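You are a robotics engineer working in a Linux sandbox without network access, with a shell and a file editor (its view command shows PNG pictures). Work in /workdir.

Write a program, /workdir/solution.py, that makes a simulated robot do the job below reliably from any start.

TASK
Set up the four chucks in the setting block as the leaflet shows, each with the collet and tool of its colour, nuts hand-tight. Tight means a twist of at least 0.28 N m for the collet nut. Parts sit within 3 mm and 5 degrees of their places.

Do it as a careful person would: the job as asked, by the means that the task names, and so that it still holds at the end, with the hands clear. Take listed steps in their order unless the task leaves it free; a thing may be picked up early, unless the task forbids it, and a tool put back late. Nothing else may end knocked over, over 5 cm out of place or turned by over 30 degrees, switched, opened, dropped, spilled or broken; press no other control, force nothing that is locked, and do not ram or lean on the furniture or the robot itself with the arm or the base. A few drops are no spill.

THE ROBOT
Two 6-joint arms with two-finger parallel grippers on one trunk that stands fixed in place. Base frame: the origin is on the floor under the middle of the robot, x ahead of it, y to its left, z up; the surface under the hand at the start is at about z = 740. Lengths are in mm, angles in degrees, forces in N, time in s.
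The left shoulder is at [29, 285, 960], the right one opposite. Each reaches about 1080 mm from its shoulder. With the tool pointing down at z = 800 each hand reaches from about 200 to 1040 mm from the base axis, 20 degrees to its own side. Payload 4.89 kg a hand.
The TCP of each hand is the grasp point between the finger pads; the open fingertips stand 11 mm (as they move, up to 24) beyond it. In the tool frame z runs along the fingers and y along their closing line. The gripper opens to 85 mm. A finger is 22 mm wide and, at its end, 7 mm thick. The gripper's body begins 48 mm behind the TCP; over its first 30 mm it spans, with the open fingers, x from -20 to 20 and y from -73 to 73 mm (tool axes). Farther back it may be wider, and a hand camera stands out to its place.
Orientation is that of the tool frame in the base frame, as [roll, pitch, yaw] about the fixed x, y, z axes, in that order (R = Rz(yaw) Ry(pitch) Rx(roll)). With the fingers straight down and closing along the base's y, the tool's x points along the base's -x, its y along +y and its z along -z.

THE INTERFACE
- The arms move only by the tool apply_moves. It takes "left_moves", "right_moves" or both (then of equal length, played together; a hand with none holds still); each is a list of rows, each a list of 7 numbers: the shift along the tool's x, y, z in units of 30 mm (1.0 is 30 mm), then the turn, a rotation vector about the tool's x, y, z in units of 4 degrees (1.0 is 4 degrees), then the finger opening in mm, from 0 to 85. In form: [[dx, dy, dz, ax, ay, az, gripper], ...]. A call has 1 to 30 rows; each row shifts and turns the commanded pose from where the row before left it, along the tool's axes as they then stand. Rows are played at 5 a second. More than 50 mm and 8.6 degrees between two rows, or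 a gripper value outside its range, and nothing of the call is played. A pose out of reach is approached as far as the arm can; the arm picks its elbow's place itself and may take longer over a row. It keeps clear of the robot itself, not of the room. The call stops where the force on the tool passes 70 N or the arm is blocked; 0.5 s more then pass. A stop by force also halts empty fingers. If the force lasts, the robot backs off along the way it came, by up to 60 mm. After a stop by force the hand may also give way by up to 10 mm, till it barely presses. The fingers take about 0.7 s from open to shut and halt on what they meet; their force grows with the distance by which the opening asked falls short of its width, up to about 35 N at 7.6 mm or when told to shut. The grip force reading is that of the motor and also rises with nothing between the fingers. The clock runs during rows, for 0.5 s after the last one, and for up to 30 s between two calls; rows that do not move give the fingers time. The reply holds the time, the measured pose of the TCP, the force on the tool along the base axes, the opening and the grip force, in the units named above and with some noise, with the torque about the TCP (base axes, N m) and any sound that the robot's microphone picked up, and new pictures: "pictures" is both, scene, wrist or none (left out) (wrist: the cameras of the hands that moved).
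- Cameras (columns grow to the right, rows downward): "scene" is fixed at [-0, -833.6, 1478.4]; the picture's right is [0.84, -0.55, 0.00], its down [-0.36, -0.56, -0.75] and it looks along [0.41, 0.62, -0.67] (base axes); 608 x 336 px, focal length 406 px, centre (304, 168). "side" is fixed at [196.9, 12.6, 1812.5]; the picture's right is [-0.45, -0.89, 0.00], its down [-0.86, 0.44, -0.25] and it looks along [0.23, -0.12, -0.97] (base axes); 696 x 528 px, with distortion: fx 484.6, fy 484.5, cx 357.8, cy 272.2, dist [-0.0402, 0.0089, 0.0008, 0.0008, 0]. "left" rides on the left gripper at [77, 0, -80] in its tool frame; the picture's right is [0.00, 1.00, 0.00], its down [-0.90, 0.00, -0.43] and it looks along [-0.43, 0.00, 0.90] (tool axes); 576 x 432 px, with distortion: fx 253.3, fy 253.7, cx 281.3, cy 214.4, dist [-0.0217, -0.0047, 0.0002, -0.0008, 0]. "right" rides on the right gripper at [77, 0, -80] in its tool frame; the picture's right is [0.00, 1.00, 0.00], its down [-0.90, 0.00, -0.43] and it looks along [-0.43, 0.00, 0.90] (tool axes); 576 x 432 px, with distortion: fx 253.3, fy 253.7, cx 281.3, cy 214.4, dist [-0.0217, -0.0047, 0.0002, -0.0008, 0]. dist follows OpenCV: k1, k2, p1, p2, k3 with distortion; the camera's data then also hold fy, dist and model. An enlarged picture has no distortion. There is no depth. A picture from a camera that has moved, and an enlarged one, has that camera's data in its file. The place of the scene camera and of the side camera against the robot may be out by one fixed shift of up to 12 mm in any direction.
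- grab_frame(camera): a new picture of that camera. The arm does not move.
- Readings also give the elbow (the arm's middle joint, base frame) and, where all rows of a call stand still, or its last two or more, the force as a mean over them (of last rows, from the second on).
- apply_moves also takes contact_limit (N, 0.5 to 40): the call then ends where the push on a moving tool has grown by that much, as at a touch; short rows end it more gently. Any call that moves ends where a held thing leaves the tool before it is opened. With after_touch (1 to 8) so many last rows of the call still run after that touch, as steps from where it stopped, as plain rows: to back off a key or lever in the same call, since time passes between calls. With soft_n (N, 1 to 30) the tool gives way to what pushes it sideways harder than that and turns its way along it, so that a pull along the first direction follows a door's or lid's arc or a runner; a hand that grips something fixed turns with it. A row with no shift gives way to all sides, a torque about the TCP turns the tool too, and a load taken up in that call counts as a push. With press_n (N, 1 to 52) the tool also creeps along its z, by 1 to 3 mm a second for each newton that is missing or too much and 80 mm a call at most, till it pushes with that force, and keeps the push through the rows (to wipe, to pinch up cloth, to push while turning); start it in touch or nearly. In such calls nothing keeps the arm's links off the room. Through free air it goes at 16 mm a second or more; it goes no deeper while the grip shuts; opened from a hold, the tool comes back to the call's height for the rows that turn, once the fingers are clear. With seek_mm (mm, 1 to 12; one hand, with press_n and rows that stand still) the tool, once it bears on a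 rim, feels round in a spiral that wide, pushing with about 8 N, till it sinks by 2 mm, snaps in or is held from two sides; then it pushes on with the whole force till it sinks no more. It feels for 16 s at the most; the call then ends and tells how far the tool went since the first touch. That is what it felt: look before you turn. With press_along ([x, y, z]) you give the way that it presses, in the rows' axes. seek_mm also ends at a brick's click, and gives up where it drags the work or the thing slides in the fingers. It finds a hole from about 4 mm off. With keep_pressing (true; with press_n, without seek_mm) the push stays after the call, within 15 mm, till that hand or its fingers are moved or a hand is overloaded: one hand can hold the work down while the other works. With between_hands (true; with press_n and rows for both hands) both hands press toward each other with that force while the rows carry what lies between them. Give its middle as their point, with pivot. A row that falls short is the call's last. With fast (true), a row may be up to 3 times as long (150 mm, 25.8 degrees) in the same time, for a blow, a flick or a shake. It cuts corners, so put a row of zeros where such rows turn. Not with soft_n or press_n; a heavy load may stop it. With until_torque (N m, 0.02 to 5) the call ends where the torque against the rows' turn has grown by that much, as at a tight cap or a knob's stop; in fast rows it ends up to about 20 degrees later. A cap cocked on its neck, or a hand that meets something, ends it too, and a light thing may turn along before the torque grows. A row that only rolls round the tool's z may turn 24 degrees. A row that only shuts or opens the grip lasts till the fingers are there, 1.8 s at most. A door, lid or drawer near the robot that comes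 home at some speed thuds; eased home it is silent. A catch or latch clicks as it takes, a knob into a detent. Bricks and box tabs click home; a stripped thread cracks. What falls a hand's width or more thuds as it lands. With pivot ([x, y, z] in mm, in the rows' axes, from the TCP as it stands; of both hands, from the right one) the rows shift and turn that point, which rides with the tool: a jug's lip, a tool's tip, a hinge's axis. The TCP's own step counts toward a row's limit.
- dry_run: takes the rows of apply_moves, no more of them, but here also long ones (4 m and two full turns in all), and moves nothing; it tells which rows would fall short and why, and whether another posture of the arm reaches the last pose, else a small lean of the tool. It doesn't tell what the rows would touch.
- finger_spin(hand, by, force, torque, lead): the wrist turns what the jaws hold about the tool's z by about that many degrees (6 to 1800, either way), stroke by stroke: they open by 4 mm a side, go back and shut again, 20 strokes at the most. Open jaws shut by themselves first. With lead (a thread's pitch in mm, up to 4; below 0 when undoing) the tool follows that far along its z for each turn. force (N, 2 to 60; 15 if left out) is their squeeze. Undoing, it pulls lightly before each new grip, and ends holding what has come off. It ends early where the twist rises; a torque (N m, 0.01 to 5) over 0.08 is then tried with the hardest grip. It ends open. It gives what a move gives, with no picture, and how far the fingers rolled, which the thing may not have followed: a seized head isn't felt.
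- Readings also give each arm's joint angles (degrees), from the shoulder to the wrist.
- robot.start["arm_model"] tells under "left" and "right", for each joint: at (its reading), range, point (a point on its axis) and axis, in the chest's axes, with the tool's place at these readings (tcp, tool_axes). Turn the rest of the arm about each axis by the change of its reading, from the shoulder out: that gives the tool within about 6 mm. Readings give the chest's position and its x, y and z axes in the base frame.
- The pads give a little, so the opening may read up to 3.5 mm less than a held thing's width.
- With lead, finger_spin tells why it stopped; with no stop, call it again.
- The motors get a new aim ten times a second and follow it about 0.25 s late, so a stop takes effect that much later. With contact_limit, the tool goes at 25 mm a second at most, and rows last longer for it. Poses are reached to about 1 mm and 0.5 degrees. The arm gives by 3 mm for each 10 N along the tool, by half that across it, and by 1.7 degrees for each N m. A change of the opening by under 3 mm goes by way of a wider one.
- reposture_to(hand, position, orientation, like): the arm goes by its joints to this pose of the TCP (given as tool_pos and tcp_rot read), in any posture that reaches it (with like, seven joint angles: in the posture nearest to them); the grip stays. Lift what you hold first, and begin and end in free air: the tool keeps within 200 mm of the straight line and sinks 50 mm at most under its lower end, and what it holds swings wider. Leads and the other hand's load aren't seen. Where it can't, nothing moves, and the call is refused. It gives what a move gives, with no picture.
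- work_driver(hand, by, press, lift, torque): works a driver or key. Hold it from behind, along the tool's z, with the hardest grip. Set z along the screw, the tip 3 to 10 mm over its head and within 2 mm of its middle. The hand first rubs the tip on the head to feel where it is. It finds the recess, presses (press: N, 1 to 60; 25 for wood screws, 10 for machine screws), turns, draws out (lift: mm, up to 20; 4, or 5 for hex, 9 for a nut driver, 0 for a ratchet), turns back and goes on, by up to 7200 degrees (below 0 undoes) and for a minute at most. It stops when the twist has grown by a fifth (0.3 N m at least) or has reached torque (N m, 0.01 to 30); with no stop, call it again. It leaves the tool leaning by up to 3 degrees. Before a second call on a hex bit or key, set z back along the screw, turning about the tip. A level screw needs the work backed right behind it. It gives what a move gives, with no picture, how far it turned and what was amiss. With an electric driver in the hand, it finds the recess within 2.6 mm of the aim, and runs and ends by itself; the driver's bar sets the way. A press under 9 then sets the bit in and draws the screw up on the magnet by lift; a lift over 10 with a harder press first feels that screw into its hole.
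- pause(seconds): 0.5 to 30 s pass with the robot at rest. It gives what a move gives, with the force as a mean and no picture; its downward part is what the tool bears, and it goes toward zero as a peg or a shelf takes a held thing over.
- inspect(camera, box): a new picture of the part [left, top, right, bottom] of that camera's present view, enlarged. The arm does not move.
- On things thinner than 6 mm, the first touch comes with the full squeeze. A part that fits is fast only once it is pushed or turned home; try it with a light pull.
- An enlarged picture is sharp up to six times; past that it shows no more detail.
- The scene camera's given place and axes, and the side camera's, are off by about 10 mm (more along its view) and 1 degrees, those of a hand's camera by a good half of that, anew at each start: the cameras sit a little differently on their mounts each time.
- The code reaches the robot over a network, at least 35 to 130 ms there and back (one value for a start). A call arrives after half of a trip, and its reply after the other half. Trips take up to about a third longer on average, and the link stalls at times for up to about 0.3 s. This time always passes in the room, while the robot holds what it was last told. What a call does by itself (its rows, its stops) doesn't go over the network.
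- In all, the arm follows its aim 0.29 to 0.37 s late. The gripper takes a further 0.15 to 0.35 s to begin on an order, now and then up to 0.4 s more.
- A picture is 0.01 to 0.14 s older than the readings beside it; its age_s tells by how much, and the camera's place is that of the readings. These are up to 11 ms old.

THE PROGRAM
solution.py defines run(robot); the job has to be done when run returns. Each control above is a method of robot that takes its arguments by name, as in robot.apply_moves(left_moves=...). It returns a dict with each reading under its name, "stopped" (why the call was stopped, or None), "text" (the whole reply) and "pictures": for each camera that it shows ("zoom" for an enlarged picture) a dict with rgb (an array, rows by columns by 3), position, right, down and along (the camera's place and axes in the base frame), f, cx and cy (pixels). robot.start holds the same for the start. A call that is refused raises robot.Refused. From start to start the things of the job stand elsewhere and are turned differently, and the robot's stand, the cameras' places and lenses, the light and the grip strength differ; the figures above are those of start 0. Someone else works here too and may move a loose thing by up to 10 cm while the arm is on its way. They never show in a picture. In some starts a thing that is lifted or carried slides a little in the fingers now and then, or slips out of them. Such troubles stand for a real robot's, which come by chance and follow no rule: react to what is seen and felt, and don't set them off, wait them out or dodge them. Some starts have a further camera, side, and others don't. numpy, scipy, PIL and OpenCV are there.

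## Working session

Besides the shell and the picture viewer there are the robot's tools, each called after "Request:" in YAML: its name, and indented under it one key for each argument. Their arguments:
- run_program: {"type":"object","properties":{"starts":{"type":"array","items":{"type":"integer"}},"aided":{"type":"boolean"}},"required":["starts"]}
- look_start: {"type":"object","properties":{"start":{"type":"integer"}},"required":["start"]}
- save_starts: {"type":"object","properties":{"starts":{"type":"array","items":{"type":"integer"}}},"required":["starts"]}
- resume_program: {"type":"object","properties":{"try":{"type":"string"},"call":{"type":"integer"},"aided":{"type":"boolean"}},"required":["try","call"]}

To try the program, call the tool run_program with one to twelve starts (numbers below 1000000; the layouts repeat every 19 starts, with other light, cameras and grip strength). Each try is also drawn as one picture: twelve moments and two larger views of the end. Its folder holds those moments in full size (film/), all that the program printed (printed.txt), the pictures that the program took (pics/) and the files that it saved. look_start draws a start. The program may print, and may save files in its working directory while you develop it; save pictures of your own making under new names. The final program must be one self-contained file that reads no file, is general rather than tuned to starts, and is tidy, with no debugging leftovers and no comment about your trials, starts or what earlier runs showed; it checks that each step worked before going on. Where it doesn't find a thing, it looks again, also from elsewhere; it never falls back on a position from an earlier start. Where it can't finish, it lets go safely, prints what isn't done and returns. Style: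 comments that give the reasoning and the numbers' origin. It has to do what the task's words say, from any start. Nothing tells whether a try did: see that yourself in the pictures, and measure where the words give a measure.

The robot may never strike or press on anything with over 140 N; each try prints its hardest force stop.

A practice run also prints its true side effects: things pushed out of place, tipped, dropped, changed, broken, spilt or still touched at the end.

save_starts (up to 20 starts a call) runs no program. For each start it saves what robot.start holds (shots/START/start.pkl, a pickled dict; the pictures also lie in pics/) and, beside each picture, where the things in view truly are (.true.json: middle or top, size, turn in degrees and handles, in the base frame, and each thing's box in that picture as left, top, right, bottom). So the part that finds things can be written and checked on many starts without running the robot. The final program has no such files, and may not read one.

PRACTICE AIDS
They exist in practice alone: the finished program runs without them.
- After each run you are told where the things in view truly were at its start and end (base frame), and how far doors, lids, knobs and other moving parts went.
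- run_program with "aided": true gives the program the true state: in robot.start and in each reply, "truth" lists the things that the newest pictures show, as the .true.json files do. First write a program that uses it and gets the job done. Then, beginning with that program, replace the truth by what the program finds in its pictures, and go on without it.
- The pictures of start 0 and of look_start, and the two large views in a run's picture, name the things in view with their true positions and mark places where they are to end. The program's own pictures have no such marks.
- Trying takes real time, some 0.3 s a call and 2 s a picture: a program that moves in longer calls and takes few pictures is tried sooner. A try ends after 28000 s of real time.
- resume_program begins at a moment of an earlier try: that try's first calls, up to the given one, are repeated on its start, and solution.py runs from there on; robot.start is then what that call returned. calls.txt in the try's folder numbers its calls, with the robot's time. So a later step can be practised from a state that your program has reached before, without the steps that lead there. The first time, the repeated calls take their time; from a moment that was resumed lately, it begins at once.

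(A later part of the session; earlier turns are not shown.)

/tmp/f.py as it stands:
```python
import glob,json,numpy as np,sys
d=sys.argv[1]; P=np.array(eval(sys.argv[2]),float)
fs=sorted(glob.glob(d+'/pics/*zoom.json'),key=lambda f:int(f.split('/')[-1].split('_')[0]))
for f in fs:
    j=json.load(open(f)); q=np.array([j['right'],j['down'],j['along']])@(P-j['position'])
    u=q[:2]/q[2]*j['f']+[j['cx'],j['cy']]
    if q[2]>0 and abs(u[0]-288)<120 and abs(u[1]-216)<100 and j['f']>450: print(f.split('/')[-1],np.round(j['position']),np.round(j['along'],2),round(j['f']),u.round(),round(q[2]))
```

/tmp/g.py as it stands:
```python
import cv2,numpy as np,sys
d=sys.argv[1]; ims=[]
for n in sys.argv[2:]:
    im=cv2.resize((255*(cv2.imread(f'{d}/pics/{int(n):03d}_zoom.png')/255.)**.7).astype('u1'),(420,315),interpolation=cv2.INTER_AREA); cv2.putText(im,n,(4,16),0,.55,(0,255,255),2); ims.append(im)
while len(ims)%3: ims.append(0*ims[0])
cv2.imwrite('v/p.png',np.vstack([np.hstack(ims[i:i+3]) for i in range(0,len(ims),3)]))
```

Request:
run_program:
  starts: [301,339,313,314,315,316,317,318,319,320,321,322]

```text
start 301: the program ran to its end; ended at 1290 s after 842 calls; force stops 0; side effects: none; picture: runs/027_start301/film.png
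truly, at the start (base frame, mm): red-ringed chuck middle [473.0, -19.0, 797.0], turned -160.0 degrees; red collet middle [390.0, -278.0, 757.0], turned 98.0 degrees; red-collared touch stylus middle [440.0, -508.0, 788.0], turned -90.0 degrees; yellow-ringed chuck middle [302.0, 129.0, 797.0], turned -143.0 degrees; yellow collet middle [439.0, -321.0, 757.0], turned -6.0 degrees; yellow-collared twist drill middle [440.0, -466.0, 793.0], turned -90.0 degrees; green-ringed chuck middle [519.0, 261.0, 760.0], turned 172.0 degrees; green collet middle [563.0, -459.0, 757.0], turned 58.0 degrees; green-collared reamer middle [440.0, -382.0, 791.0], turned -90.0 degrees; blue-ringed chuck middle [409.0, -199.0, 797.0], turned -71.0 degrees; blue collet middle [474.0, -246.0, 757.0], turned -42.0 degrees; blue-collared countersink middle [400.0, -451.0, 780.0], turned 109.0 degrees; collet nut middle [309.0, -46.0, 752.0], turned -123.0 degrees; collet nut middle [522.0, 65.0, 752.0], turned 66.0 degrees; collet nut middle [335.0, -216.0, 752.0], turned 141.0 degrees; collet nut middle [314.0, -120.0, 752.0], turned -20.0 degrees
truly, at the end (base frame, mm): red-ringed chuck middle [530.0, -54.0, 803.0], turned 89.0 degrees; red collet middle [529.0, -54.0, 854.0], turned 110.0 degrees; red-collared touch stylus middle [529.0, -54.0, 882.0], turned 16.0 degrees; yellow-ringed chuck middle [530.0, -132.0, 803.0], turned 91.0 degrees; yellow collet middle [530.0, -132.0, 854.0], turned -14.0 degrees; yellow-collared twist drill middle [530.0, -132.0, 887.0], turned 10.0 degrees; green-ringed chuck middle [530.0, -210.0, 803.0], turned 91.0 degrees; green collet middle [530.0, -210.0, 854.0], turned 103.0 degrees; green-collared reamer middle [530.0, -210.0, 885.0],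 turned -43.0 degrees; blue-ringed chuck middle [530.0, -287.0, 803.0], turned -91.0 degrees; blue collet middle [530.0, -287.0, 854.0], turned -36.0 degrees; blue-collared countersink middle [530.0, -287.0, 877.0], turned 138.0 degrees; collet nut middle [530.0, -287.0, 863.0], turned 41.0 degrees; collet nut middle [530.0, -54.0, 863.0], turned -166.0 degrees; collet nut middle [530.0, -132.0, 863.0], turned -43.0 degrees; collet nut middle [530.0, -210.0, 863.0], turned 143.0 degrees
T1 (red): done
T2 (yellow): done
T3 (green): done
T4 (blue): done

start 339: the program ran to its end; ended at 1391 s after 937 calls; force stops 0; side effects: none; picture: runs/027_start339/film.png
truly, at the start (base frame, mm): red-ringed chuck middle [473.0, -19.0, 797.0], turned -160.0 degrees; red collet middle [390.0, -278.0, 757.0], turned 98.0 degrees; red-collared touch stylus middle [440.0, -508.0, 788.0], turned -90.0 degrees; yellow-ringed chuck middle [302.0, 129.0, 797.0], turned -143.0 degrees; yellow collet middle [439.0, -321.0, 757.0], turned -6.0 degrees; yellow-collared twist drill middle [440.0, -466.0, 793.0], turned -90.0 degrees; green-ringed chuck middle [519.0, 261.0, 760.0], turned 172.0 degrees; green collet middle [563.0, -459.0, 757.0], turned 58.0 degrees; green-collared reamer middle [440.0, -382.0, 791.0], turned -90.0 degrees; blue-ringed chuck middle [409.0, -199.0, 797.0], turned -71.0 degrees; blue collet middle [474.0, -246.0, 757.0], turned -42.0 degrees; blue-collared countersink middle [400.0, -451.0, 780.0], turned 109.0 degrees; collet nut middle [309.0, -46.0, 752.0], turned -123.0 degrees; collet nut middle [522.0, 65.0, 752.0], turned 66.0 degrees; collet nut middle [335.0, -216.0, 752.0], turned 141.0 degrees; collet nut middle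 [314.0, -120.0, 752.0], turned -20.0 degrees
truly, at the end (base frame, mm): red-ringed chuck middle [530.0, -54.0, 803.0], turned 91.0 degrees; red collet middle [530.0, -54.0, 854.0], turned 114.0 degrees; red-collared touch stylus middle [530.0, -54.0, 882.0], turned 2.0 degrees; yellow-ringed chuck middle [530.0, -132.0, 803.0], turned 90.0 degrees; yellow collet middle [531.0, -132.0, 854.0], turned -20.0 degrees; yellow-collared twist drill middle [530.0, -132.0, 887.0], turned -5.0 degrees; green-ringed chuck middle [530.0, -210.0, 803.0], turned 91.0 degrees; green collet middle [530.0, -210.0, 854.0], turned 103.0 degrees; green-collared reamer middle [530.0, -210.0, 885.0], turned -58.0 degrees; blue-ringed chuck middle [530.0, -287.0, 803.0], turned -89.0 degrees; blue collet middle [530.0, -288.0, 854.0], turned -39.0 degrees; blue-collared countersink middle [530.0, -287.0, 877.0], turned 139.0 degrees; collet nut middle [530.0, -287.0, 863.0], turned 23.0 degrees; collet nut middle [530.0, -54.0, 863.0], turned -160.0 degrees; collet nut middle [530.0, -132.0, 863.0], turned -44.0 degrees; collet nut middle [530.0, -210.0, 863.0], turned 142.0 degrees
T4: the nut is no longer where it was
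T1 (red): done
T2 (yellow): done
T3 (green): done
T4 (blue): done

start 313: the program ran to its end; ended at 1590 s after 1037 calls; force stops 0; side effects: none; picture: runs/027_start313/film.png
truly, at the start (base frame, mm): red-ringed chuck middle [503.0, 397.0, 797.0], turned 69.0 degrees; red collet middle [285.0, -319.0, 757.0], turned 11.0 degrees; red-collared touch stylus middle [440.0, -408.0, 788.0], turned -90.0 degrees; yellow-ringed chuck middle [321.0, -21.0, 797.0], turned -150.0 degrees; yellow collet middle [374.0, -93.0, 757.0], turned -99.0 degrees; yellow-collared twist drill middle [440.0, -366.0, 793.0], turned -90.0 degrees; green-ringed chuck middle [392.0, 334.0, 797.0], turned -67.0 degrees; green collet middle [523.0, -403.0, 757.0], turned -111.0 degrees; green-collared reamer middle [440.0, -282.0, 791.0], turned -90.0 degrees; blue-ringed chuck middle [443.0, -58.0, 797.0], turned 51.0 degrees; blue collet middle [516.0, -297.0, 757.0], turned -155.0 degrees; blue-collared countersink middle [603.0, -396.0, 780.0], turned 49.0 degrees; collet nut middle [628.0, 193.0, 752.0], turned -74.0 degrees; collet nut middle [299.0, -136.0, 752.0], turned -35.0 degrees; collet nut middle [361.0, 72.0, 752.0], turned -39.0 degrees; collet nut middle [430.0, -164.0, 752.0], turned -32.0 degrees
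truly, at the end (base frame, mm): red-ringed chuck middle [530.0, 46.0, 803.0], turned -89.0 degrees; red collet middle [530.0, 47.0, 854.0], turned 30.0 degrees; red-collared touch stylus middle [530.0, 46.0, 882.0], turned 14.0 degrees; yellow-ringed chuck middle [530.0, -31.0, 803.0], turned 90.0 degrees; yellow collet middle [530.0, -31.0, 854.0], turned -97.0 degrees; yellow-collared twist drill middle [531.0, -31.0, 887.0], turned -22.0 degrees; green-ringed chuck middle [530.0, -109.0, 803.0], turned -91.0 degrees; green collet middle [530.0, -108.0, 854.0], turned -113.0 degrees; green-collared reamer middle [530.0, -108.0, 885.0], turned 76.0 degrees; blue-ringed chuck middle [530.0, -188.0, 803.0], turned 89.0 degrees; blue collet middle [530.0, -187.0, 854.0], turned -94.0 degrees; blue-collared countersink middle [530.0, -187.0, 877.0], turned 78.0 degrees; collet nut middle [530.0, -188.0, 863.0], turned 43.0 degrees; collet nut middle [530.0, -109.0, 863.0], turned 128.0 degrees; collet nut middle [530.0, 46.0, 863.0], turned 105.0 degrees; collet nut middle [530.0, -31.0, 863.0], turned 141.0 degrees
T4: the blue chuck slipped out of the fingers
T1 (red): done
T2 (yellow): done
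T3 (green): done
T4 (blue): done

start 314: the program ran to its end; ended at 1323 s after 867 calls; force stops 0; side effects: none; picture: runs/027_start314/film.png
truly, at the start (base frame, mm): red-ringed chuck middle [256.0, 206.0, 797.0], turned -102.0 degrees; red collet middle [284.0, -483.0, 757.0], turned -13.0 degrees; red-collared touch stylus middle [390.0, -458.0, 788.0], turned -90.0 degrees; yellow-ringed chuck middle [249.0, 135.0, 797.0], turned -119.0 degrees; yellow collet middle [582.0, -360.0, 757.0], turned -152.0 degrees; yellow-collared twist drill middle [390.0, -416.0, 793.0], turned -90.0 degrees; green-ringed chuck middle [313.0, -150.0, 797.0], turned -87.0 degrees; green collet middle [448.0, -459.0, 757.0], turned 178.0 degrees; green-collared reamer middle [390.0, -332.0, 791.0], turned -90.0 degrees; blue-ringed chuck middle [487.0, 54.0, 800.0], turned -121.0 degrees; blue collet middle [231.0, -153.0, 757.0], turned 1.0 degrees; blue-collared countersink middle [236.0, -311.0, 780.0], turned -53.0 degrees; collet nut middle [380.0, -22.0, 752.0], turned -93.0 degrees; collet nut middle [305.0, -215.0, 752.0], turned 163.0 degrees; collet nut middle [304.0, -44.0, 752.0], turned 51.0 degrees; collet nut middle [391.0, -230.0, 752.0], turned 100.0 degrees
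truly, at the end (base frame, mm): red-ringed chuck middle [480.0, -4.0, 803.0], turned 89.0 degrees; red collet middle [480.0, -4.0, 854.0], turned -18.0 degrees; red-collared touch stylus middle [480.0, -4.0, 882.0], turned -2.0 degrees; yellow-ringed chuck middle [480.0, -81.0, 803.0], turned 89.0 degrees; yellow collet middle [480.0, -80.0, 854.0], turned -112.0 degrees; yellow-collared twist drill middle [480.0, -80.0, 887.0], turned -163.0 degrees; green-ringed chuck middle [480.0, -159.0, 803.0], turned -90.0 degrees; green collet middle [480.0, -159.0, 854.0], turned -167.0 degrees; green-collared reamer middle [480.0, -159.0, 885.0], turned -60.0 degrees; blue-ringed chuck middle [480.0, -238.0, 803.0], turned 90.0 degrees; blue collet middle [480.0, -238.0, 854.0], turned 16.0 degrees; blue-collared countersink middle [479.0, -237.0, 877.0], turned -24.0 degrees; collet nut middle [480.0, -4.0, 863.0], turned 68.0 degrees; collet nut middle [480.0, -159.0, 863.0], turned -49.0 degrees; collet nut middle [480.0, -238.0, 863.0], turned -152.0 degrees; collet nut middle [480.0, -81.0, 863.0], turned -68.0 degrees
T4: the blue collet is no longer where it was
T1 (red): done
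T2 (yellow): done
T3 (green): done
T4 (blue): done

start 315: the program ran to its end; ended at 1607 s after 1161 calls; force stops 0; side effects: none; picture: runs/027_start315/film.png
truly, at the start (base frame, mm): red-ringed chuck middle [582.0, 311.0, 797.0], turned 116.0 degrees; red collet middle [500.0, -345.0, 757.0], turned -179.0 degrees; red-collared touch stylus middle [440.0, -358.0, 788.0], turned -90.0 degrees; yellow-ringed chuck middle [295.0, 268.0, 797.0], turned 126.0 degrees; yellow collet middle [523.0, -244.0, 757.0], turned 64.0 degrees; yellow-collared twist drill middle [440.0, -316.0, 793.0], turned -90.0 degrees; green-ringed chuck middle [466.0, 411.0, 797.0], turned 27.0 degrees; green collet middle [397.0, 20.0, 751.0], turned -22.0 degrees; green-collared reamer middle [440.0, -232.0, 791.0], turned -90.0 degrees; blue-ringed chuck middle [401.0, 63.0, 761.0], turned -31.0 degrees; blue collet middle [282.0, -292.0, 757.0], turned 16.0 degrees; blue-collared countersink middle [482.0, -150.0, 780.0], turned 29.0 degrees; collet nut middle [308.0, 97.0, 752.0], turned 136.0 degrees; collet nut middle [358.0, 18.0, 752.0], turned -81.0 degrees; collet nut middle [438.0, -45.0, 752.0], turned 159.0 degrees; collet nut middle [408.0, -129.0, 752.0], turned -22.0 degrees
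truly, at the end (base frame, mm): red-ringed chuck middle [530.0, 97.0, 803.0], turned 90.0 degrees; red collet middle [530.0, 97.0, 854.0], turned -162.0 degrees; red-collared touch stylus middle [531.0, 97.0, 882.0], turned 13.0 degrees; yellow-ringed chuck middle [530.0, 18.0, 803.0], turned 90.0 degrees; yellow collet middle [530.0, 18.0, 854.0], turned 141.0 degrees; yellow-collared twist drill middle [530.0, 18.0, 887.0], turned -44.0 degrees; green-ringed chuck middle [530.0, -60.0, 803.0], turned -90.0 degrees; green collet middle [531.0, -59.0, 854.0], turned 19.0 degrees; green-collared reamer middle [531.0, -60.0, 885.0], turned -173.0 degrees; blue-ringed chuck middle [530.0, -138.0, 803.0], turned 90.0 degrees; blue-collared countersink middle [531.0, -137.0, 877.0], turned 44.0 degrees; collet nut middle [530.0, -138.0, 863.0], turned -75.0 degrees; collet nut middle [530.0, -60.0, 863.0], turned 113.0 degrees; collet nut middle [530.0, 97.0, 863.0], turned -40.0 degrees; collet nut middle [530.0, 18.0, 863.0], turned 150.0 degrees; yellow plug middle [377.0, -501.0, 748.0], turned 175.0 degrees
T2: the nut slipped out of the fingers
T2: the yellow tool does not go in
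T1 (red): done
T2 (yellow): done
T3 (green): done
T4 (blue): done

start 316: the program ran to its end; ended at 1315 s after 911 calls; force stops 0; side effects: none; picture: runs/027_start316/film.png
truly, at the start (base frame, mm): red-ringed chuck middle [450.0, 4.0, 797.0], turned 15.0 degrees; red collet middle [296.0, -194.0, 757.0], turned -153.0 degrees; red-collared touch stylus middle [440.0, -408.0, 788.0], turned -90.0 degrees; yellow-ringed chuck middle [537.0, 208.0, 797.0], turned 121.0 degrees; yellow collet middle [321.0, -298.0, 757.0], turned 119.0 degrees; yellow-collared twist drill middle [440.0, -366.0, 793.0], turned -90.0 degrees; green-ringed chuck middle [298.0, -73.0, 797.0], turned 154.0 degrees; green collet middle [408.0, -56.0, 757.0], turned 23.0 degrees; green-collared reamer middle [440.0, -282.0, 791.0], turned -90.0 degrees; blue-ringed chuck middle [359.0, 61.0, 797.0], turned 162.0 degrees; blue collet middle [504.0, -385.0, 757.0], turned -113.0 degrees; blue-collared countersink middle [487.0, -230.0, 780.0], turned 162.0 degrees; collet nut middle [441.0, -120.0, 752.0], turned -38.0 degrees; collet nut middle [494.0, -294.0, 752.0], turned -37.0 degrees; collet nut middle [400.0, -218.0, 752.0], turned -102.0 degrees; collet nut middle [369.0, -114.0, 752.0], turned 94.0 degrees
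truly, at the end (base frame, mm): red-ringed chuck middle [530.0, 47.0, 803.0], turned -89.0 degrees; red collet middle [530.0, 47.0, 854.0], turned -120.0 degrees; red-collared touch stylus middle [530.0, 47.0, 882.0], turned 0.0 degrees; yellow-ringed chuck middle [530.0, -31.0, 803.0], turned 91.0 degrees; yellow collet middle [531.0, -31.0, 854.0], turned 147.0 degrees; yellow-collared twist drill middle [530.0, -31.0, 887.0], turned -64.0 degrees; green-ringed chuck middle [530.0, -110.0, 803.0], turned 91.0 degrees; green collet middle [530.0, -109.0, 854.0], turned 27.0 degrees; green-collared reamer middle [530.0, -109.0, 885.0], turned 60.0 degrees; blue-ringed chuck middle [530.0, -187.0, 803.0], turned 91.0 degrees; blue collet middle [530.0, -187.0, 854.0], turned -68.0 degrees; blue-collared countersink middle [530.0, -187.0, 877.0], turned 165.0 degrees; collet nut middle [530.0, 47.0, 863.0], turned 140.0 degrees; collet nut middle [530.0, -187.0, 863.0], turned 1.0 degrees; collet nut middle [530.0, -110.0, 863.0], turned 89.0 degrees; collet nut middle [530.0, -31.0, 863.0], turned -93.0 degrees
T2: the nut slipped out of the fingers
T1 (red): done
T2 (yellow): done
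T3 (green): done
T4 (blue): done

start 317: the program ran to its end; ended at 1507 s after 981 calls; force stops 0; side effects: none; picture: runs/027_start317/film.png
truly, at the start (base frame, mm): red-ringed chuck middle [489.0, 245.0, 797.0], turned 150.0 degrees; red collet middle [433.0, -590.0, 757.0], turned 74.0 degrees; red-collared touch stylus middle [390.0, -558.0, 788.0], turned -90.0 degrees; yellow-ringed chuck middle [496.0, 118.0, 760.0], turned 90.0 degrees; yellow collet middle [286.0, -252.0, 757.0], turned 44.0 degrees; yellow-collared twist drill middle [390.0, -516.0, 793.0], turned -90.0 degrees; green-ringed chuck middle [406.0, -61.0, 797.0], turned -156.0 degrees; green collet middle [373.0, -249.0, 757.0], turned -33.0 degrees; green-collared reamer middle [390.0, -432.0, 791.0], turned -90.0 degrees; blue-ringed chuck middle [382.0, 170.0, 797.0], turned -107.0 degrees; blue collet middle [266.0, -325.0, 757.0], turned -174.0 degrees; blue-collared countersink middle [500.0, -467.0, 780.0], turned 113.0 degrees; collet nut middle [498.0, 23.0, 752.0], turned -53.0 degrees; collet nut middle [240.0, -52.0, 752.0], turned -24.0 degrees; collet nut middle [299.0, -124.0, 752.0], turned -168.0 degrees; collet nut middle [372.0, -177.0, 752.0], turned -31.0 degrees
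truly, at the end (base frame, mm): red-ringed chuck middle [480.0, -103.0, 803.0], turned 90.0 degrees; red collet middle [480.0, -104.0, 854.0], turned 120.0 degrees; red-collared touch stylus middle [480.0, -103.0, 882.0], turned -1.0 degrees; yellow-ringed chuck middle [480.0, -181.0, 803.0], turned -90.0 degrees; yellow collet middle [480.0, -180.0, 854.0], turned 92.0 degrees; yellow-collared twist drill middle [480.0, -180.0, 887.0], turned 66.0 degrees; green-ringed chuck middle [480.0, -259.0, 803.0], turned 91.0 degrees; green collet middle [479.0, -259.0, 854.0], turned -33.0 degrees; green-collared reamer middle [479.0, -259.0, 885.0], turned -58.0 degrees; blue-ringed chuck middle [480.0, -337.0, 803.0], turned 91.0 degrees; blue collet middle [480.0, -337.0, 854.0], turned -147.0 degrees; blue-collared countersink middle [480.0, -337.0, 877.0], turned 144.0 degrees; collet nut middle [480.0, -103.0, 863.0], turned 119.0 degrees; collet nut middle [480.0, -337.0, 863.0], turned 135.0 degrees; collet nut middle [480.0, -259.0, 863.0], turned -7.0 degrees; collet nut middle [480.0, -181.0, 863.0], turned 132.0 degrees
T4: the blue chuck slipped out of the fingers
T2: the nut slipped out of the fingers
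T1 (red): done
T2 (yellow): done
T3 (green): done
T4 (blue): done

start 318: the program ran to its end; ended at 1254 s after 828 calls; force stops 0; side effects: none; picture: runs/027_start318/film.png
truly, at the start (base frame, mm): red-ringed chuck middle [707.0, 191.0, 797.0], turned -16.0 degrees; red collet middle [407.0, -37.0, 757.0], turned 69.0 degrees; red-collared touch stylus middle [540.0, -408.0, 788.0], turned -90.0 degrees; yellow-ringed chuck middle [418.0, 354.0, 797.0], turned 145.0 degrees; yellow collet middle [525.0, -486.0, 757.0], turned 87.0 degrees; yellow-collared twist drill middle [540.0, -366.0, 793.0], turned -90.0 degrees; green-ringed chuck middle [705.0, 113.0, 797.0], turned 114.0 degrees; green collet middle [546.0, -47.0, 757.0], turned -3.0 degrees; green-collared reamer middle [540.0, -282.0, 791.0], turned -90.0 degrees; blue-ringed chuck middle [565.0, 21.0, 797.0], turned 69.0 degrees; blue collet middle [631.0, -474.0, 757.0], turned -117.0 degrees; blue-collared countersink middle [528.0, -159.0, 780.0], turned -43.0 degrees; collet nut middle [438.0, -134.0, 752.0], turned 114.0 degrees; collet nut middle [383.0, 155.0, 752.0], turned 175.0 degrees; collet nut middle [467.0, 24.0, 752.0], turned -79.0 degrees; collet nut middle [698.0, -319.0, 752.0], turned 61.0 degrees
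truly, at the end (base frame, mm): red-ringed chuck middle [630.0, 47.0, 803.0], turned -89.0 degrees; red collet middle [630.0, 48.0, 854.0], turned 69.0 degrees; red-collared touch stylus middle [630.0, 48.0, 882.0], turned 16.0 degrees; yellow-ringed chuck middle [630.0, -32.0, 803.0], turned 90.0 degrees; yellow collet middle [630.0, -32.0, 854.0], turned 149.0 degrees; yellow-collared twist drill middle [629.0, -31.0, 887.0], turned 143.0 degrees; green-ringed chuck middle [630.0, -110.0, 803.0], turned 91.0 degrees; green collet middle [630.0, -110.0, 854.0], turned -2.0 degrees; green-collared reamer middle [630.0, -110.0, 885.0], turned -60.0 degrees; blue-ringed chuck middle [630.0, -187.0, 803.0], turned -89.0 degrees; blue collet middle [630.0, -187.0, 854.0], turned -40.0 degrees; blue-collared countersink middle [631.0, -187.0, 877.0], turned -42.0 degrees; collet nut middle [630.0, -32.0, 863.0], turned -68.0 degrees; collet nut middle [630.0, -187.0, 863.0], turned -37.0 degrees; collet nut middle [630.0, 47.0, 863.0], turned 83.0 degrees; collet nut middle [630.0, -110.0, 863.0], turned -123.0 degrees
T1 (red): done
T2 (yellow): done
T3 (green): done
T4 (blue): done

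start 319: the program ran to its end; ended at 1306 s after 814 calls; force stops 0; side effects: none; picture: runs/027_start319/film.png
truly, at the start (base frame, mm): red-ringed chuck middle [529.0, 208.0, 797.0], turned 81.0 degrees; red collet middle [241.0, -642.0, 757.0], turned 148.0 degrees; red-collared touch stylus middle [390.0, -558.0, 788.0], turned -90.0 degrees; yellow-ringed chuck middle [533.0, -3.0, 797.0], turned 176.0 degrees; yellow collet middle [318.0, -158.0, 757.0], turned -148.0 degrees; yellow-collared twist drill middle [390.0, -516.0, 793.0], turned -90.0 degrees; green-ringed chuck middle [558.0, 107.0, 797.0], turned 11.0 degrees; green collet middle [374.0, -187.0, 757.0], turned 37.0 degrees; green-collared reamer middle [390.0, -432.0, 791.0], turned -90.0 degrees; blue-ringed chuck middle [318.0, 230.0, 797.0], turned -169.0 degrees; blue collet middle [248.0, -470.0, 757.0], turned 164.0 degrees; blue-collared countersink middle [259.0, -351.0, 780.0], turned 76.0 degrees; collet nut middle [324.0, -75.0, 752.0], turned -74.0 degrees; collet nut middle [417.0, -266.0, 752.0], turned -81.0 degrees; collet nut middle [393.0, -374.0, 752.0], turned -12.0 degrees; collet nut middle [316.0, -252.0, 752.0], turned -34.0 degrees
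truly, at the end (base frame, mm): red-ringed chuck middle [480.0, -103.0, 803.0], turned -89.0 degrees; red collet middle [480.0, -103.0, 854.0], turned -123.0 degrees; red-collared touch stylus middle [480.0, -103.0, 882.0], turned 2.0 degrees; yellow-ringed chuck middle [480.0, -181.0, 803.0], turned 90.0 degrees; yellow collet middle [480.0, -181.0, 854.0], turned -147.0 degrees; yellow-collared twist drill middle [480.0, -181.0, 887.0], turned -15.0 degrees; green-ringed chuck middle [480.0, -260.0, 803.0], turned -89.0 degrees; green collet middle [479.0, -260.0, 854.0], turned 33.0 degrees; green-collared reamer middle [479.0, -260.0, 885.0], turned 149.0 degrees; blue-ringed chuck middle [480.0, -337.0, 803.0], turned 91.0 degrees; blue collet middle [480.0, -337.0, 854.0], turned -150.0 degrees; blue-collared countersink middle [480.0, -337.0, 877.0], turned 91.0 degrees; collet nut middle [480.0, -103.0, 863.0], turned 41.0 degrees; collet nut middle [480.0, -181.0, 863.0], turned 94.0 degrees; collet nut middle [480.0, -260.0, 863.0], turned 148.0 degrees; collet nut middle [480.0, -337.0, 863.0], turned 143.0 degrees
T1 (red): done
T2 (yellow): done
T3 (green): done
T4 (blue): done

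start 320: the program ran to its end; ended at 1650 s after 1143 calls; force stops 0; side effects: none; picture: runs/027_start320/film.png
truly, at the start (base frame, mm): red-ringed chuck middle [473.0, -19.0, 797.0], turned -160.0 degrees; red collet middle [390.0, -278.0, 757.0], turned 98.0 degrees; red-collared touch stylus middle [440.0, -508.0, 788.0], turned -90.0 degrees; yellow-ringed chuck middle [302.0, 129.0, 797.0], turned -143.0 degrees; yellow collet middle [439.0, -321.0, 757.0], turned -6.0 degrees; yellow-collared twist drill middle [440.0, -466.0, 793.0], turned -90.0 degrees; green-ringed chuck middle [519.0, 261.0, 760.0], turned 172.0 degrees; green collet middle [563.0, -459.0, 757.0], turned 58.0 degrees; green-collared reamer middle [440.0, -382.0, 791.0], turned -90.0 degrees; blue-ringed chuck middle [409.0, -199.0, 797.0], turned -71.0 degrees; blue collet middle [474.0, -246.0, 757.0], turned -42.0 degrees; blue-collared countersink middle [400.0, -451.0, 780.0], turned 109.0 degrees; collet nut middle [309.0, -46.0, 752.0], turned -123.0 degrees; collet nut middle [522.0, 65.0, 752.0], turned 66.0 degrees; collet nut middle [335.0, -216.0, 752.0], turned 141.0 degrees; collet nut middle [314.0, -120.0, 752.0], turned -20.0 degrees
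truly, at the end (base frame, mm): red-ringed chuck middle [530.0, -53.0, 803.0], turned 90.0 degrees; red collet middle [530.0, -53.0, 854.0], turned 179.0 degrees; red-collared touch stylus middle [530.0, -53.0, 882.0], turned 14.0 degrees; yellow-ringed chuck middle [530.0, -131.0, 803.0], turned 91.0 degrees; yellow collet middle [529.0, -132.0, 854.0], turned 132.0 degrees; yellow-collared twist drill middle [530.0, -132.0, 887.0], turned -37.0 degrees; green-ringed chuck middle [530.0, -210.0, 803.0], turned 90.0 degrees; green collet middle [530.0, -210.0, 854.0], turned 102.0 degrees; green-collared reamer middle [530.0, -209.0, 885.0], turned -44.0 degrees; blue-ringed chuck middle [530.0, -288.0, 803.0], turned -89.0 degrees; blue collet middle [530.0, -288.0, 854.0], turned -41.0 degrees; blue-collared countersink middle [530.0, -288.0, 877.0], turned 140.0 degrees; collet nut middle [530.0, -288.0, 863.0], turned 38.0 degrees; collet nut middle [530.0, -53.0, 863.0], turned -163.0 degrees; collet nut middle [530.0, -131.0, 863.0], turned -39.0 degrees; collet nut middle [530.0, -210.0, 863.0], turned 142.0 degrees
T3: the green chuck slipped out of the fingers
T1 (red): done
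T2 (yellow): done
T3 (green): done
T4 (blue): done

start 321: the program ran to its end; ended at 1395 s after 861 calls; force stops 0; side effects: none; picture: runs/027_start321/film.png
truly, at the start (base frame, mm): red-ringed chuck middle [662.0, 158.0, 797.0], turned 73.0 degrees; red collet middle [676.0, 51.0, 757.0], turned 13.0 degrees; red-collared touch stylus middle [740.0, -308.0, 788.0], turned -90.0 degrees; yellow-ringed chuck middle [600.0, 302.0, 797.0], turned 56.0 degrees; yellow collet middle [867.0, -312.0, 757.0], turned 112.0 degrees; yellow-collared twist drill middle [740.0, -266.0, 793.0], turned -90.0 degrees; green-ringed chuck middle [787.0, 446.0, 760.0], turned -176.0 degrees; green collet middle [716.0, -124.0, 757.0], turned -42.0 degrees; green-collared reamer middle [740.0, -182.0, 791.0], turned -90.0 degrees; blue-ringed chuck middle [742.0, 124.0, 797.0], turned -99.0 degrees; blue collet middle [810.0, -243.0, 757.0], turned 104.0 degrees; blue-collared countersink middle [591.0, -319.0, 780.0], turned 84.0 degrees; collet nut middle [714.0, 460.0, 752.0], turned -104.0 degrees; collet nut middle [726.0, -58.0, 752.0], turned -74.0 degrees; collet nut middle [635.0, -31.0, 752.0], turned -57.0 degrees; collet nut middle [648.0, -370.0, 752.0], turned -28.0 degrees
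truly, at the end (base frame, mm): red-ringed chuck middle [830.0, 146.0, 803.0], turned -89.0 degrees; red collet middle [830.0, 146.0, 854.0], turned 14.0 degrees; red-collared touch stylus middle [830.0, 146.0, 882.0], turned -103.0 degrees; yellow-ringed chuck middle [830.0, 69.0, 803.0], turned -91.0 degrees; yellow collet middle [831.0, 69.0, 854.0], turned 111.0 degrees; yellow-collared twist drill middle [831.0, 69.0, 887.0], turned 166.0 degrees; green-ringed chuck middle [830.0, -10.0, 803.0], turned 90.0 degrees; green collet middle [831.0, -10.0, 854.0], turned -30.0 degrees; green-collared reamer middle [831.0, -10.0, 885.0], turned -90.0 degrees; blue-ringed chuck middle [830.0, -87.0, 803.0], turned 90.0 degrees; blue collet middle [830.0, -87.0, 854.0], turned 134.0 degrees; blue-collared countersink middle [829.0, -87.0, 877.0], turned 100.0 degrees; collet nut middle [830.0, -87.0, 863.0], turned 44.0 degrees; collet nut middle [830.0, 146.0, 863.0], turned 87.0 degrees; collet nut middle [830.0, 69.0, 863.0], turned 105.0 degrees; collet nut middle [830.0, -10.0, 863.0], turned 89.0 degrees
T1 (red): done
T2 (yellow): done
T3 (green): done
T4 (blue): done

start 322: the program ran to its end; ended at 1442 s after 928 calls; force stops 0; side effects: none; picture: runs/027_start322/film.png
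truly, at the start (base frame, mm): red-ringed chuck middle [786.0, 142.0, 797.0], turned 119.0 degrees; red collet middle [740.0, -355.0, 757.0], turned 105.0 degrees; red-collared touch stylus middle [640.0, -408.0, 788.0], turned -90.0 degrees; yellow-ringed chuck middle [504.0, 90.0, 797.0], turned 34.0 degrees; yellow collet middle [618.0, -162.0, 757.0], turned 28.0 degrees; yellow-collared twist drill middle [640.0, -366.0, 793.0], turned -90.0 degrees; green-ringed chuck middle [648.0, 351.0, 760.0], turned 168.0 degrees; green collet middle [491.0, -41.0, 757.0], turned 119.0 degrees; green-collared reamer middle [640.0, -282.0, 791.0], turned -90.0 degrees; blue-ringed chuck middle [615.0, 24.0, 760.0], turned 84.0 degrees; blue collet middle [630.0, -215.0, 757.0], turned -16.0 degrees; blue-collared countersink middle [760.0, -288.0, 780.0], turned 87.0 degrees; collet nut middle [531.0, -136.0, 752.0], turned 113.0 degrees; collet nut middle [613.0, -75.0, 752.0], turned -92.0 degrees; collet nut middle [569.0, -15.0, 752.0], turned -77.0 degrees; collet nut middle [496.0, -320.0, 752.0], turned -149.0 degrees
truly, at the end (base frame, mm): red-ringed chuck middle [730.0, 47.0, 803.0], turned 90.0 degrees; red collet middle [730.0, 47.0, 854.0], turned -167.0 degrees; red-collared touch stylus middle [730.0, 47.0, 882.0], turned 5.0 degrees; yellow-ringed chuck middle [730.0, -31.0, 803.0], turned -90.0 degrees; yellow collet middle [730.0, -31.0, 854.0], turned 42.0 degrees; yellow-collared twist drill middle [730.0, -31.0, 887.0], turned -75.0 degrees; green-ringed chuck middle [730.0, -110.0, 803.0], turned -89.0 degrees; green collet middle [730.0, -110.0, 854.0], turned 119.0 degrees; green-collared reamer middle [730.0, -110.0, 885.0], turned -74.0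 degrees; blue-ringed chuck middle [730.0, -188.0, 803.0], turned -89.0 degrees; blue collet middle [730.0, -188.0, 854.0], turned -14.0 degrees; blue-collared countersink middle [730.0, -188.0, 877.0], turned 118.0 degrees; collet nut middle [730.0, -110.0, 863.0], turned -87.0 degrees; collet nut middle [730.0, 47.0, 863.0], turned 69.0 degrees; collet nut middle [730.0, -31.0, 863.0], turned 85.0 degrees; collet nut middle [730.0, -188.0, 863.0], turned 30.0 degrees
T4: the fingers did not close on the blue collet
T1 (red): done
T2 (yellow): done
T3 (green): done
T4 (blue): done
```

```bash
cd /workdir && python3 /tmp/f.py runs/027_start315 530,-138,862 | awk -F_ '$1>330' | grep -E "\[ ?0\.5[6-9] " | head -20; md5sum solution.py runs/027_start315/solution.py; N=$(python3 /tmp/f.py runs/027_start315 530,-138,862 | grep -E "\[ ?0\.5[6-9] " | cut -d_ -f1 | tail -6); python3 /tmp/g.py runs/027_start315 $N
```

```text
349_zoom.json [ 392. -137. 1065.] [ 0.57  0.   -0.82] 1517 [272. 261.] 245
424_zoom.json [ 389. -136. 1066.] [ 0.58 -0.   -0.82] 1400 [273. 235.] 248
841_zoom.json [ 388. -139. 1066.] [ 0.57  0.   -0.82] 1266 [271. 214.] 249
871_zoom.json [ 387. -138. 1068.] [ 0.58  0.   -0.82] 1278 [274. 213.] 250
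1086_zoom.json [ 388. -138. 1066.] [ 0.58  0.   -0.82] 919 [277. 156.] 248
1220_zoom.json [ 390. -138. 1067.] [ 0.57 -0.   -0.82] 1278 [274. 213.] 248
366977ad9399f6dae5d5ad01ae551236  solution.py
366977ad9399f6dae5d5ad01ae551236  runs/027_start315/solution.py
```

View /workdir/v/p.png

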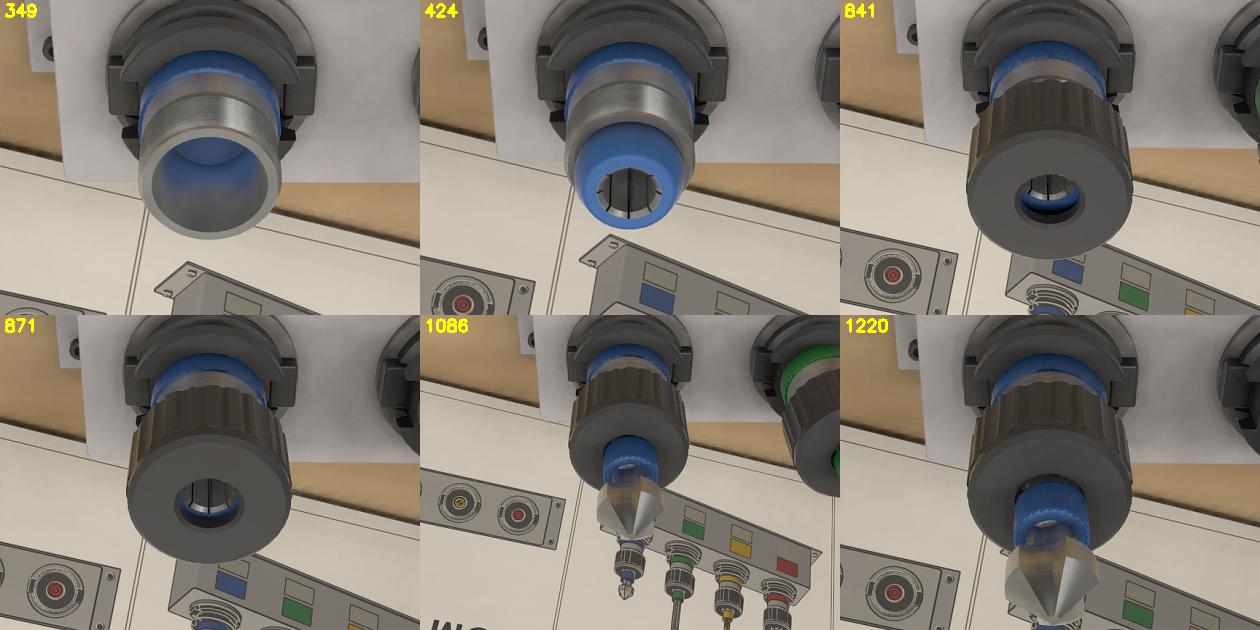

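View /workdir/runs/027_start315/film.png

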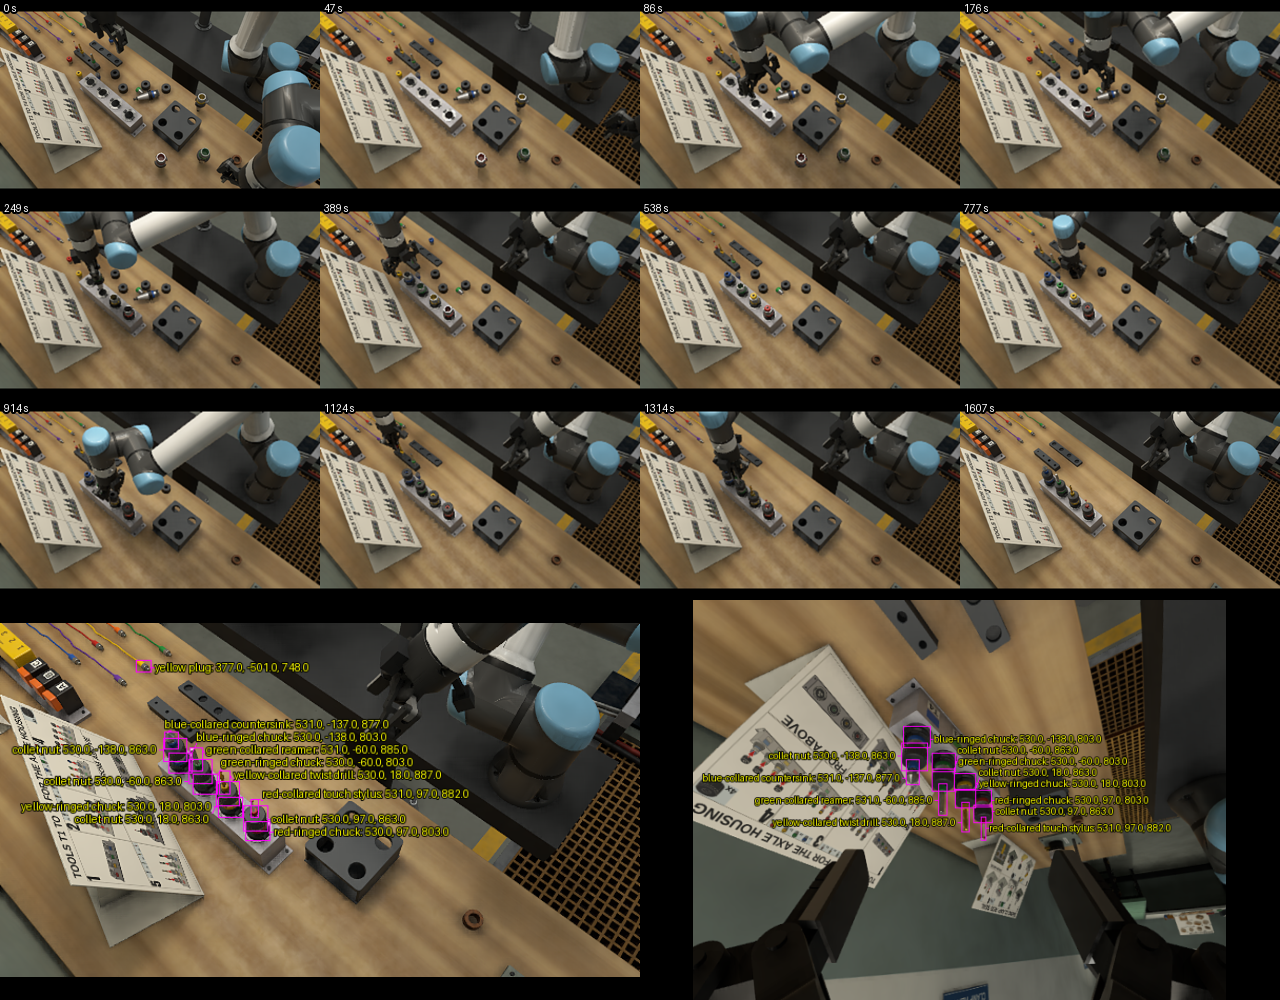

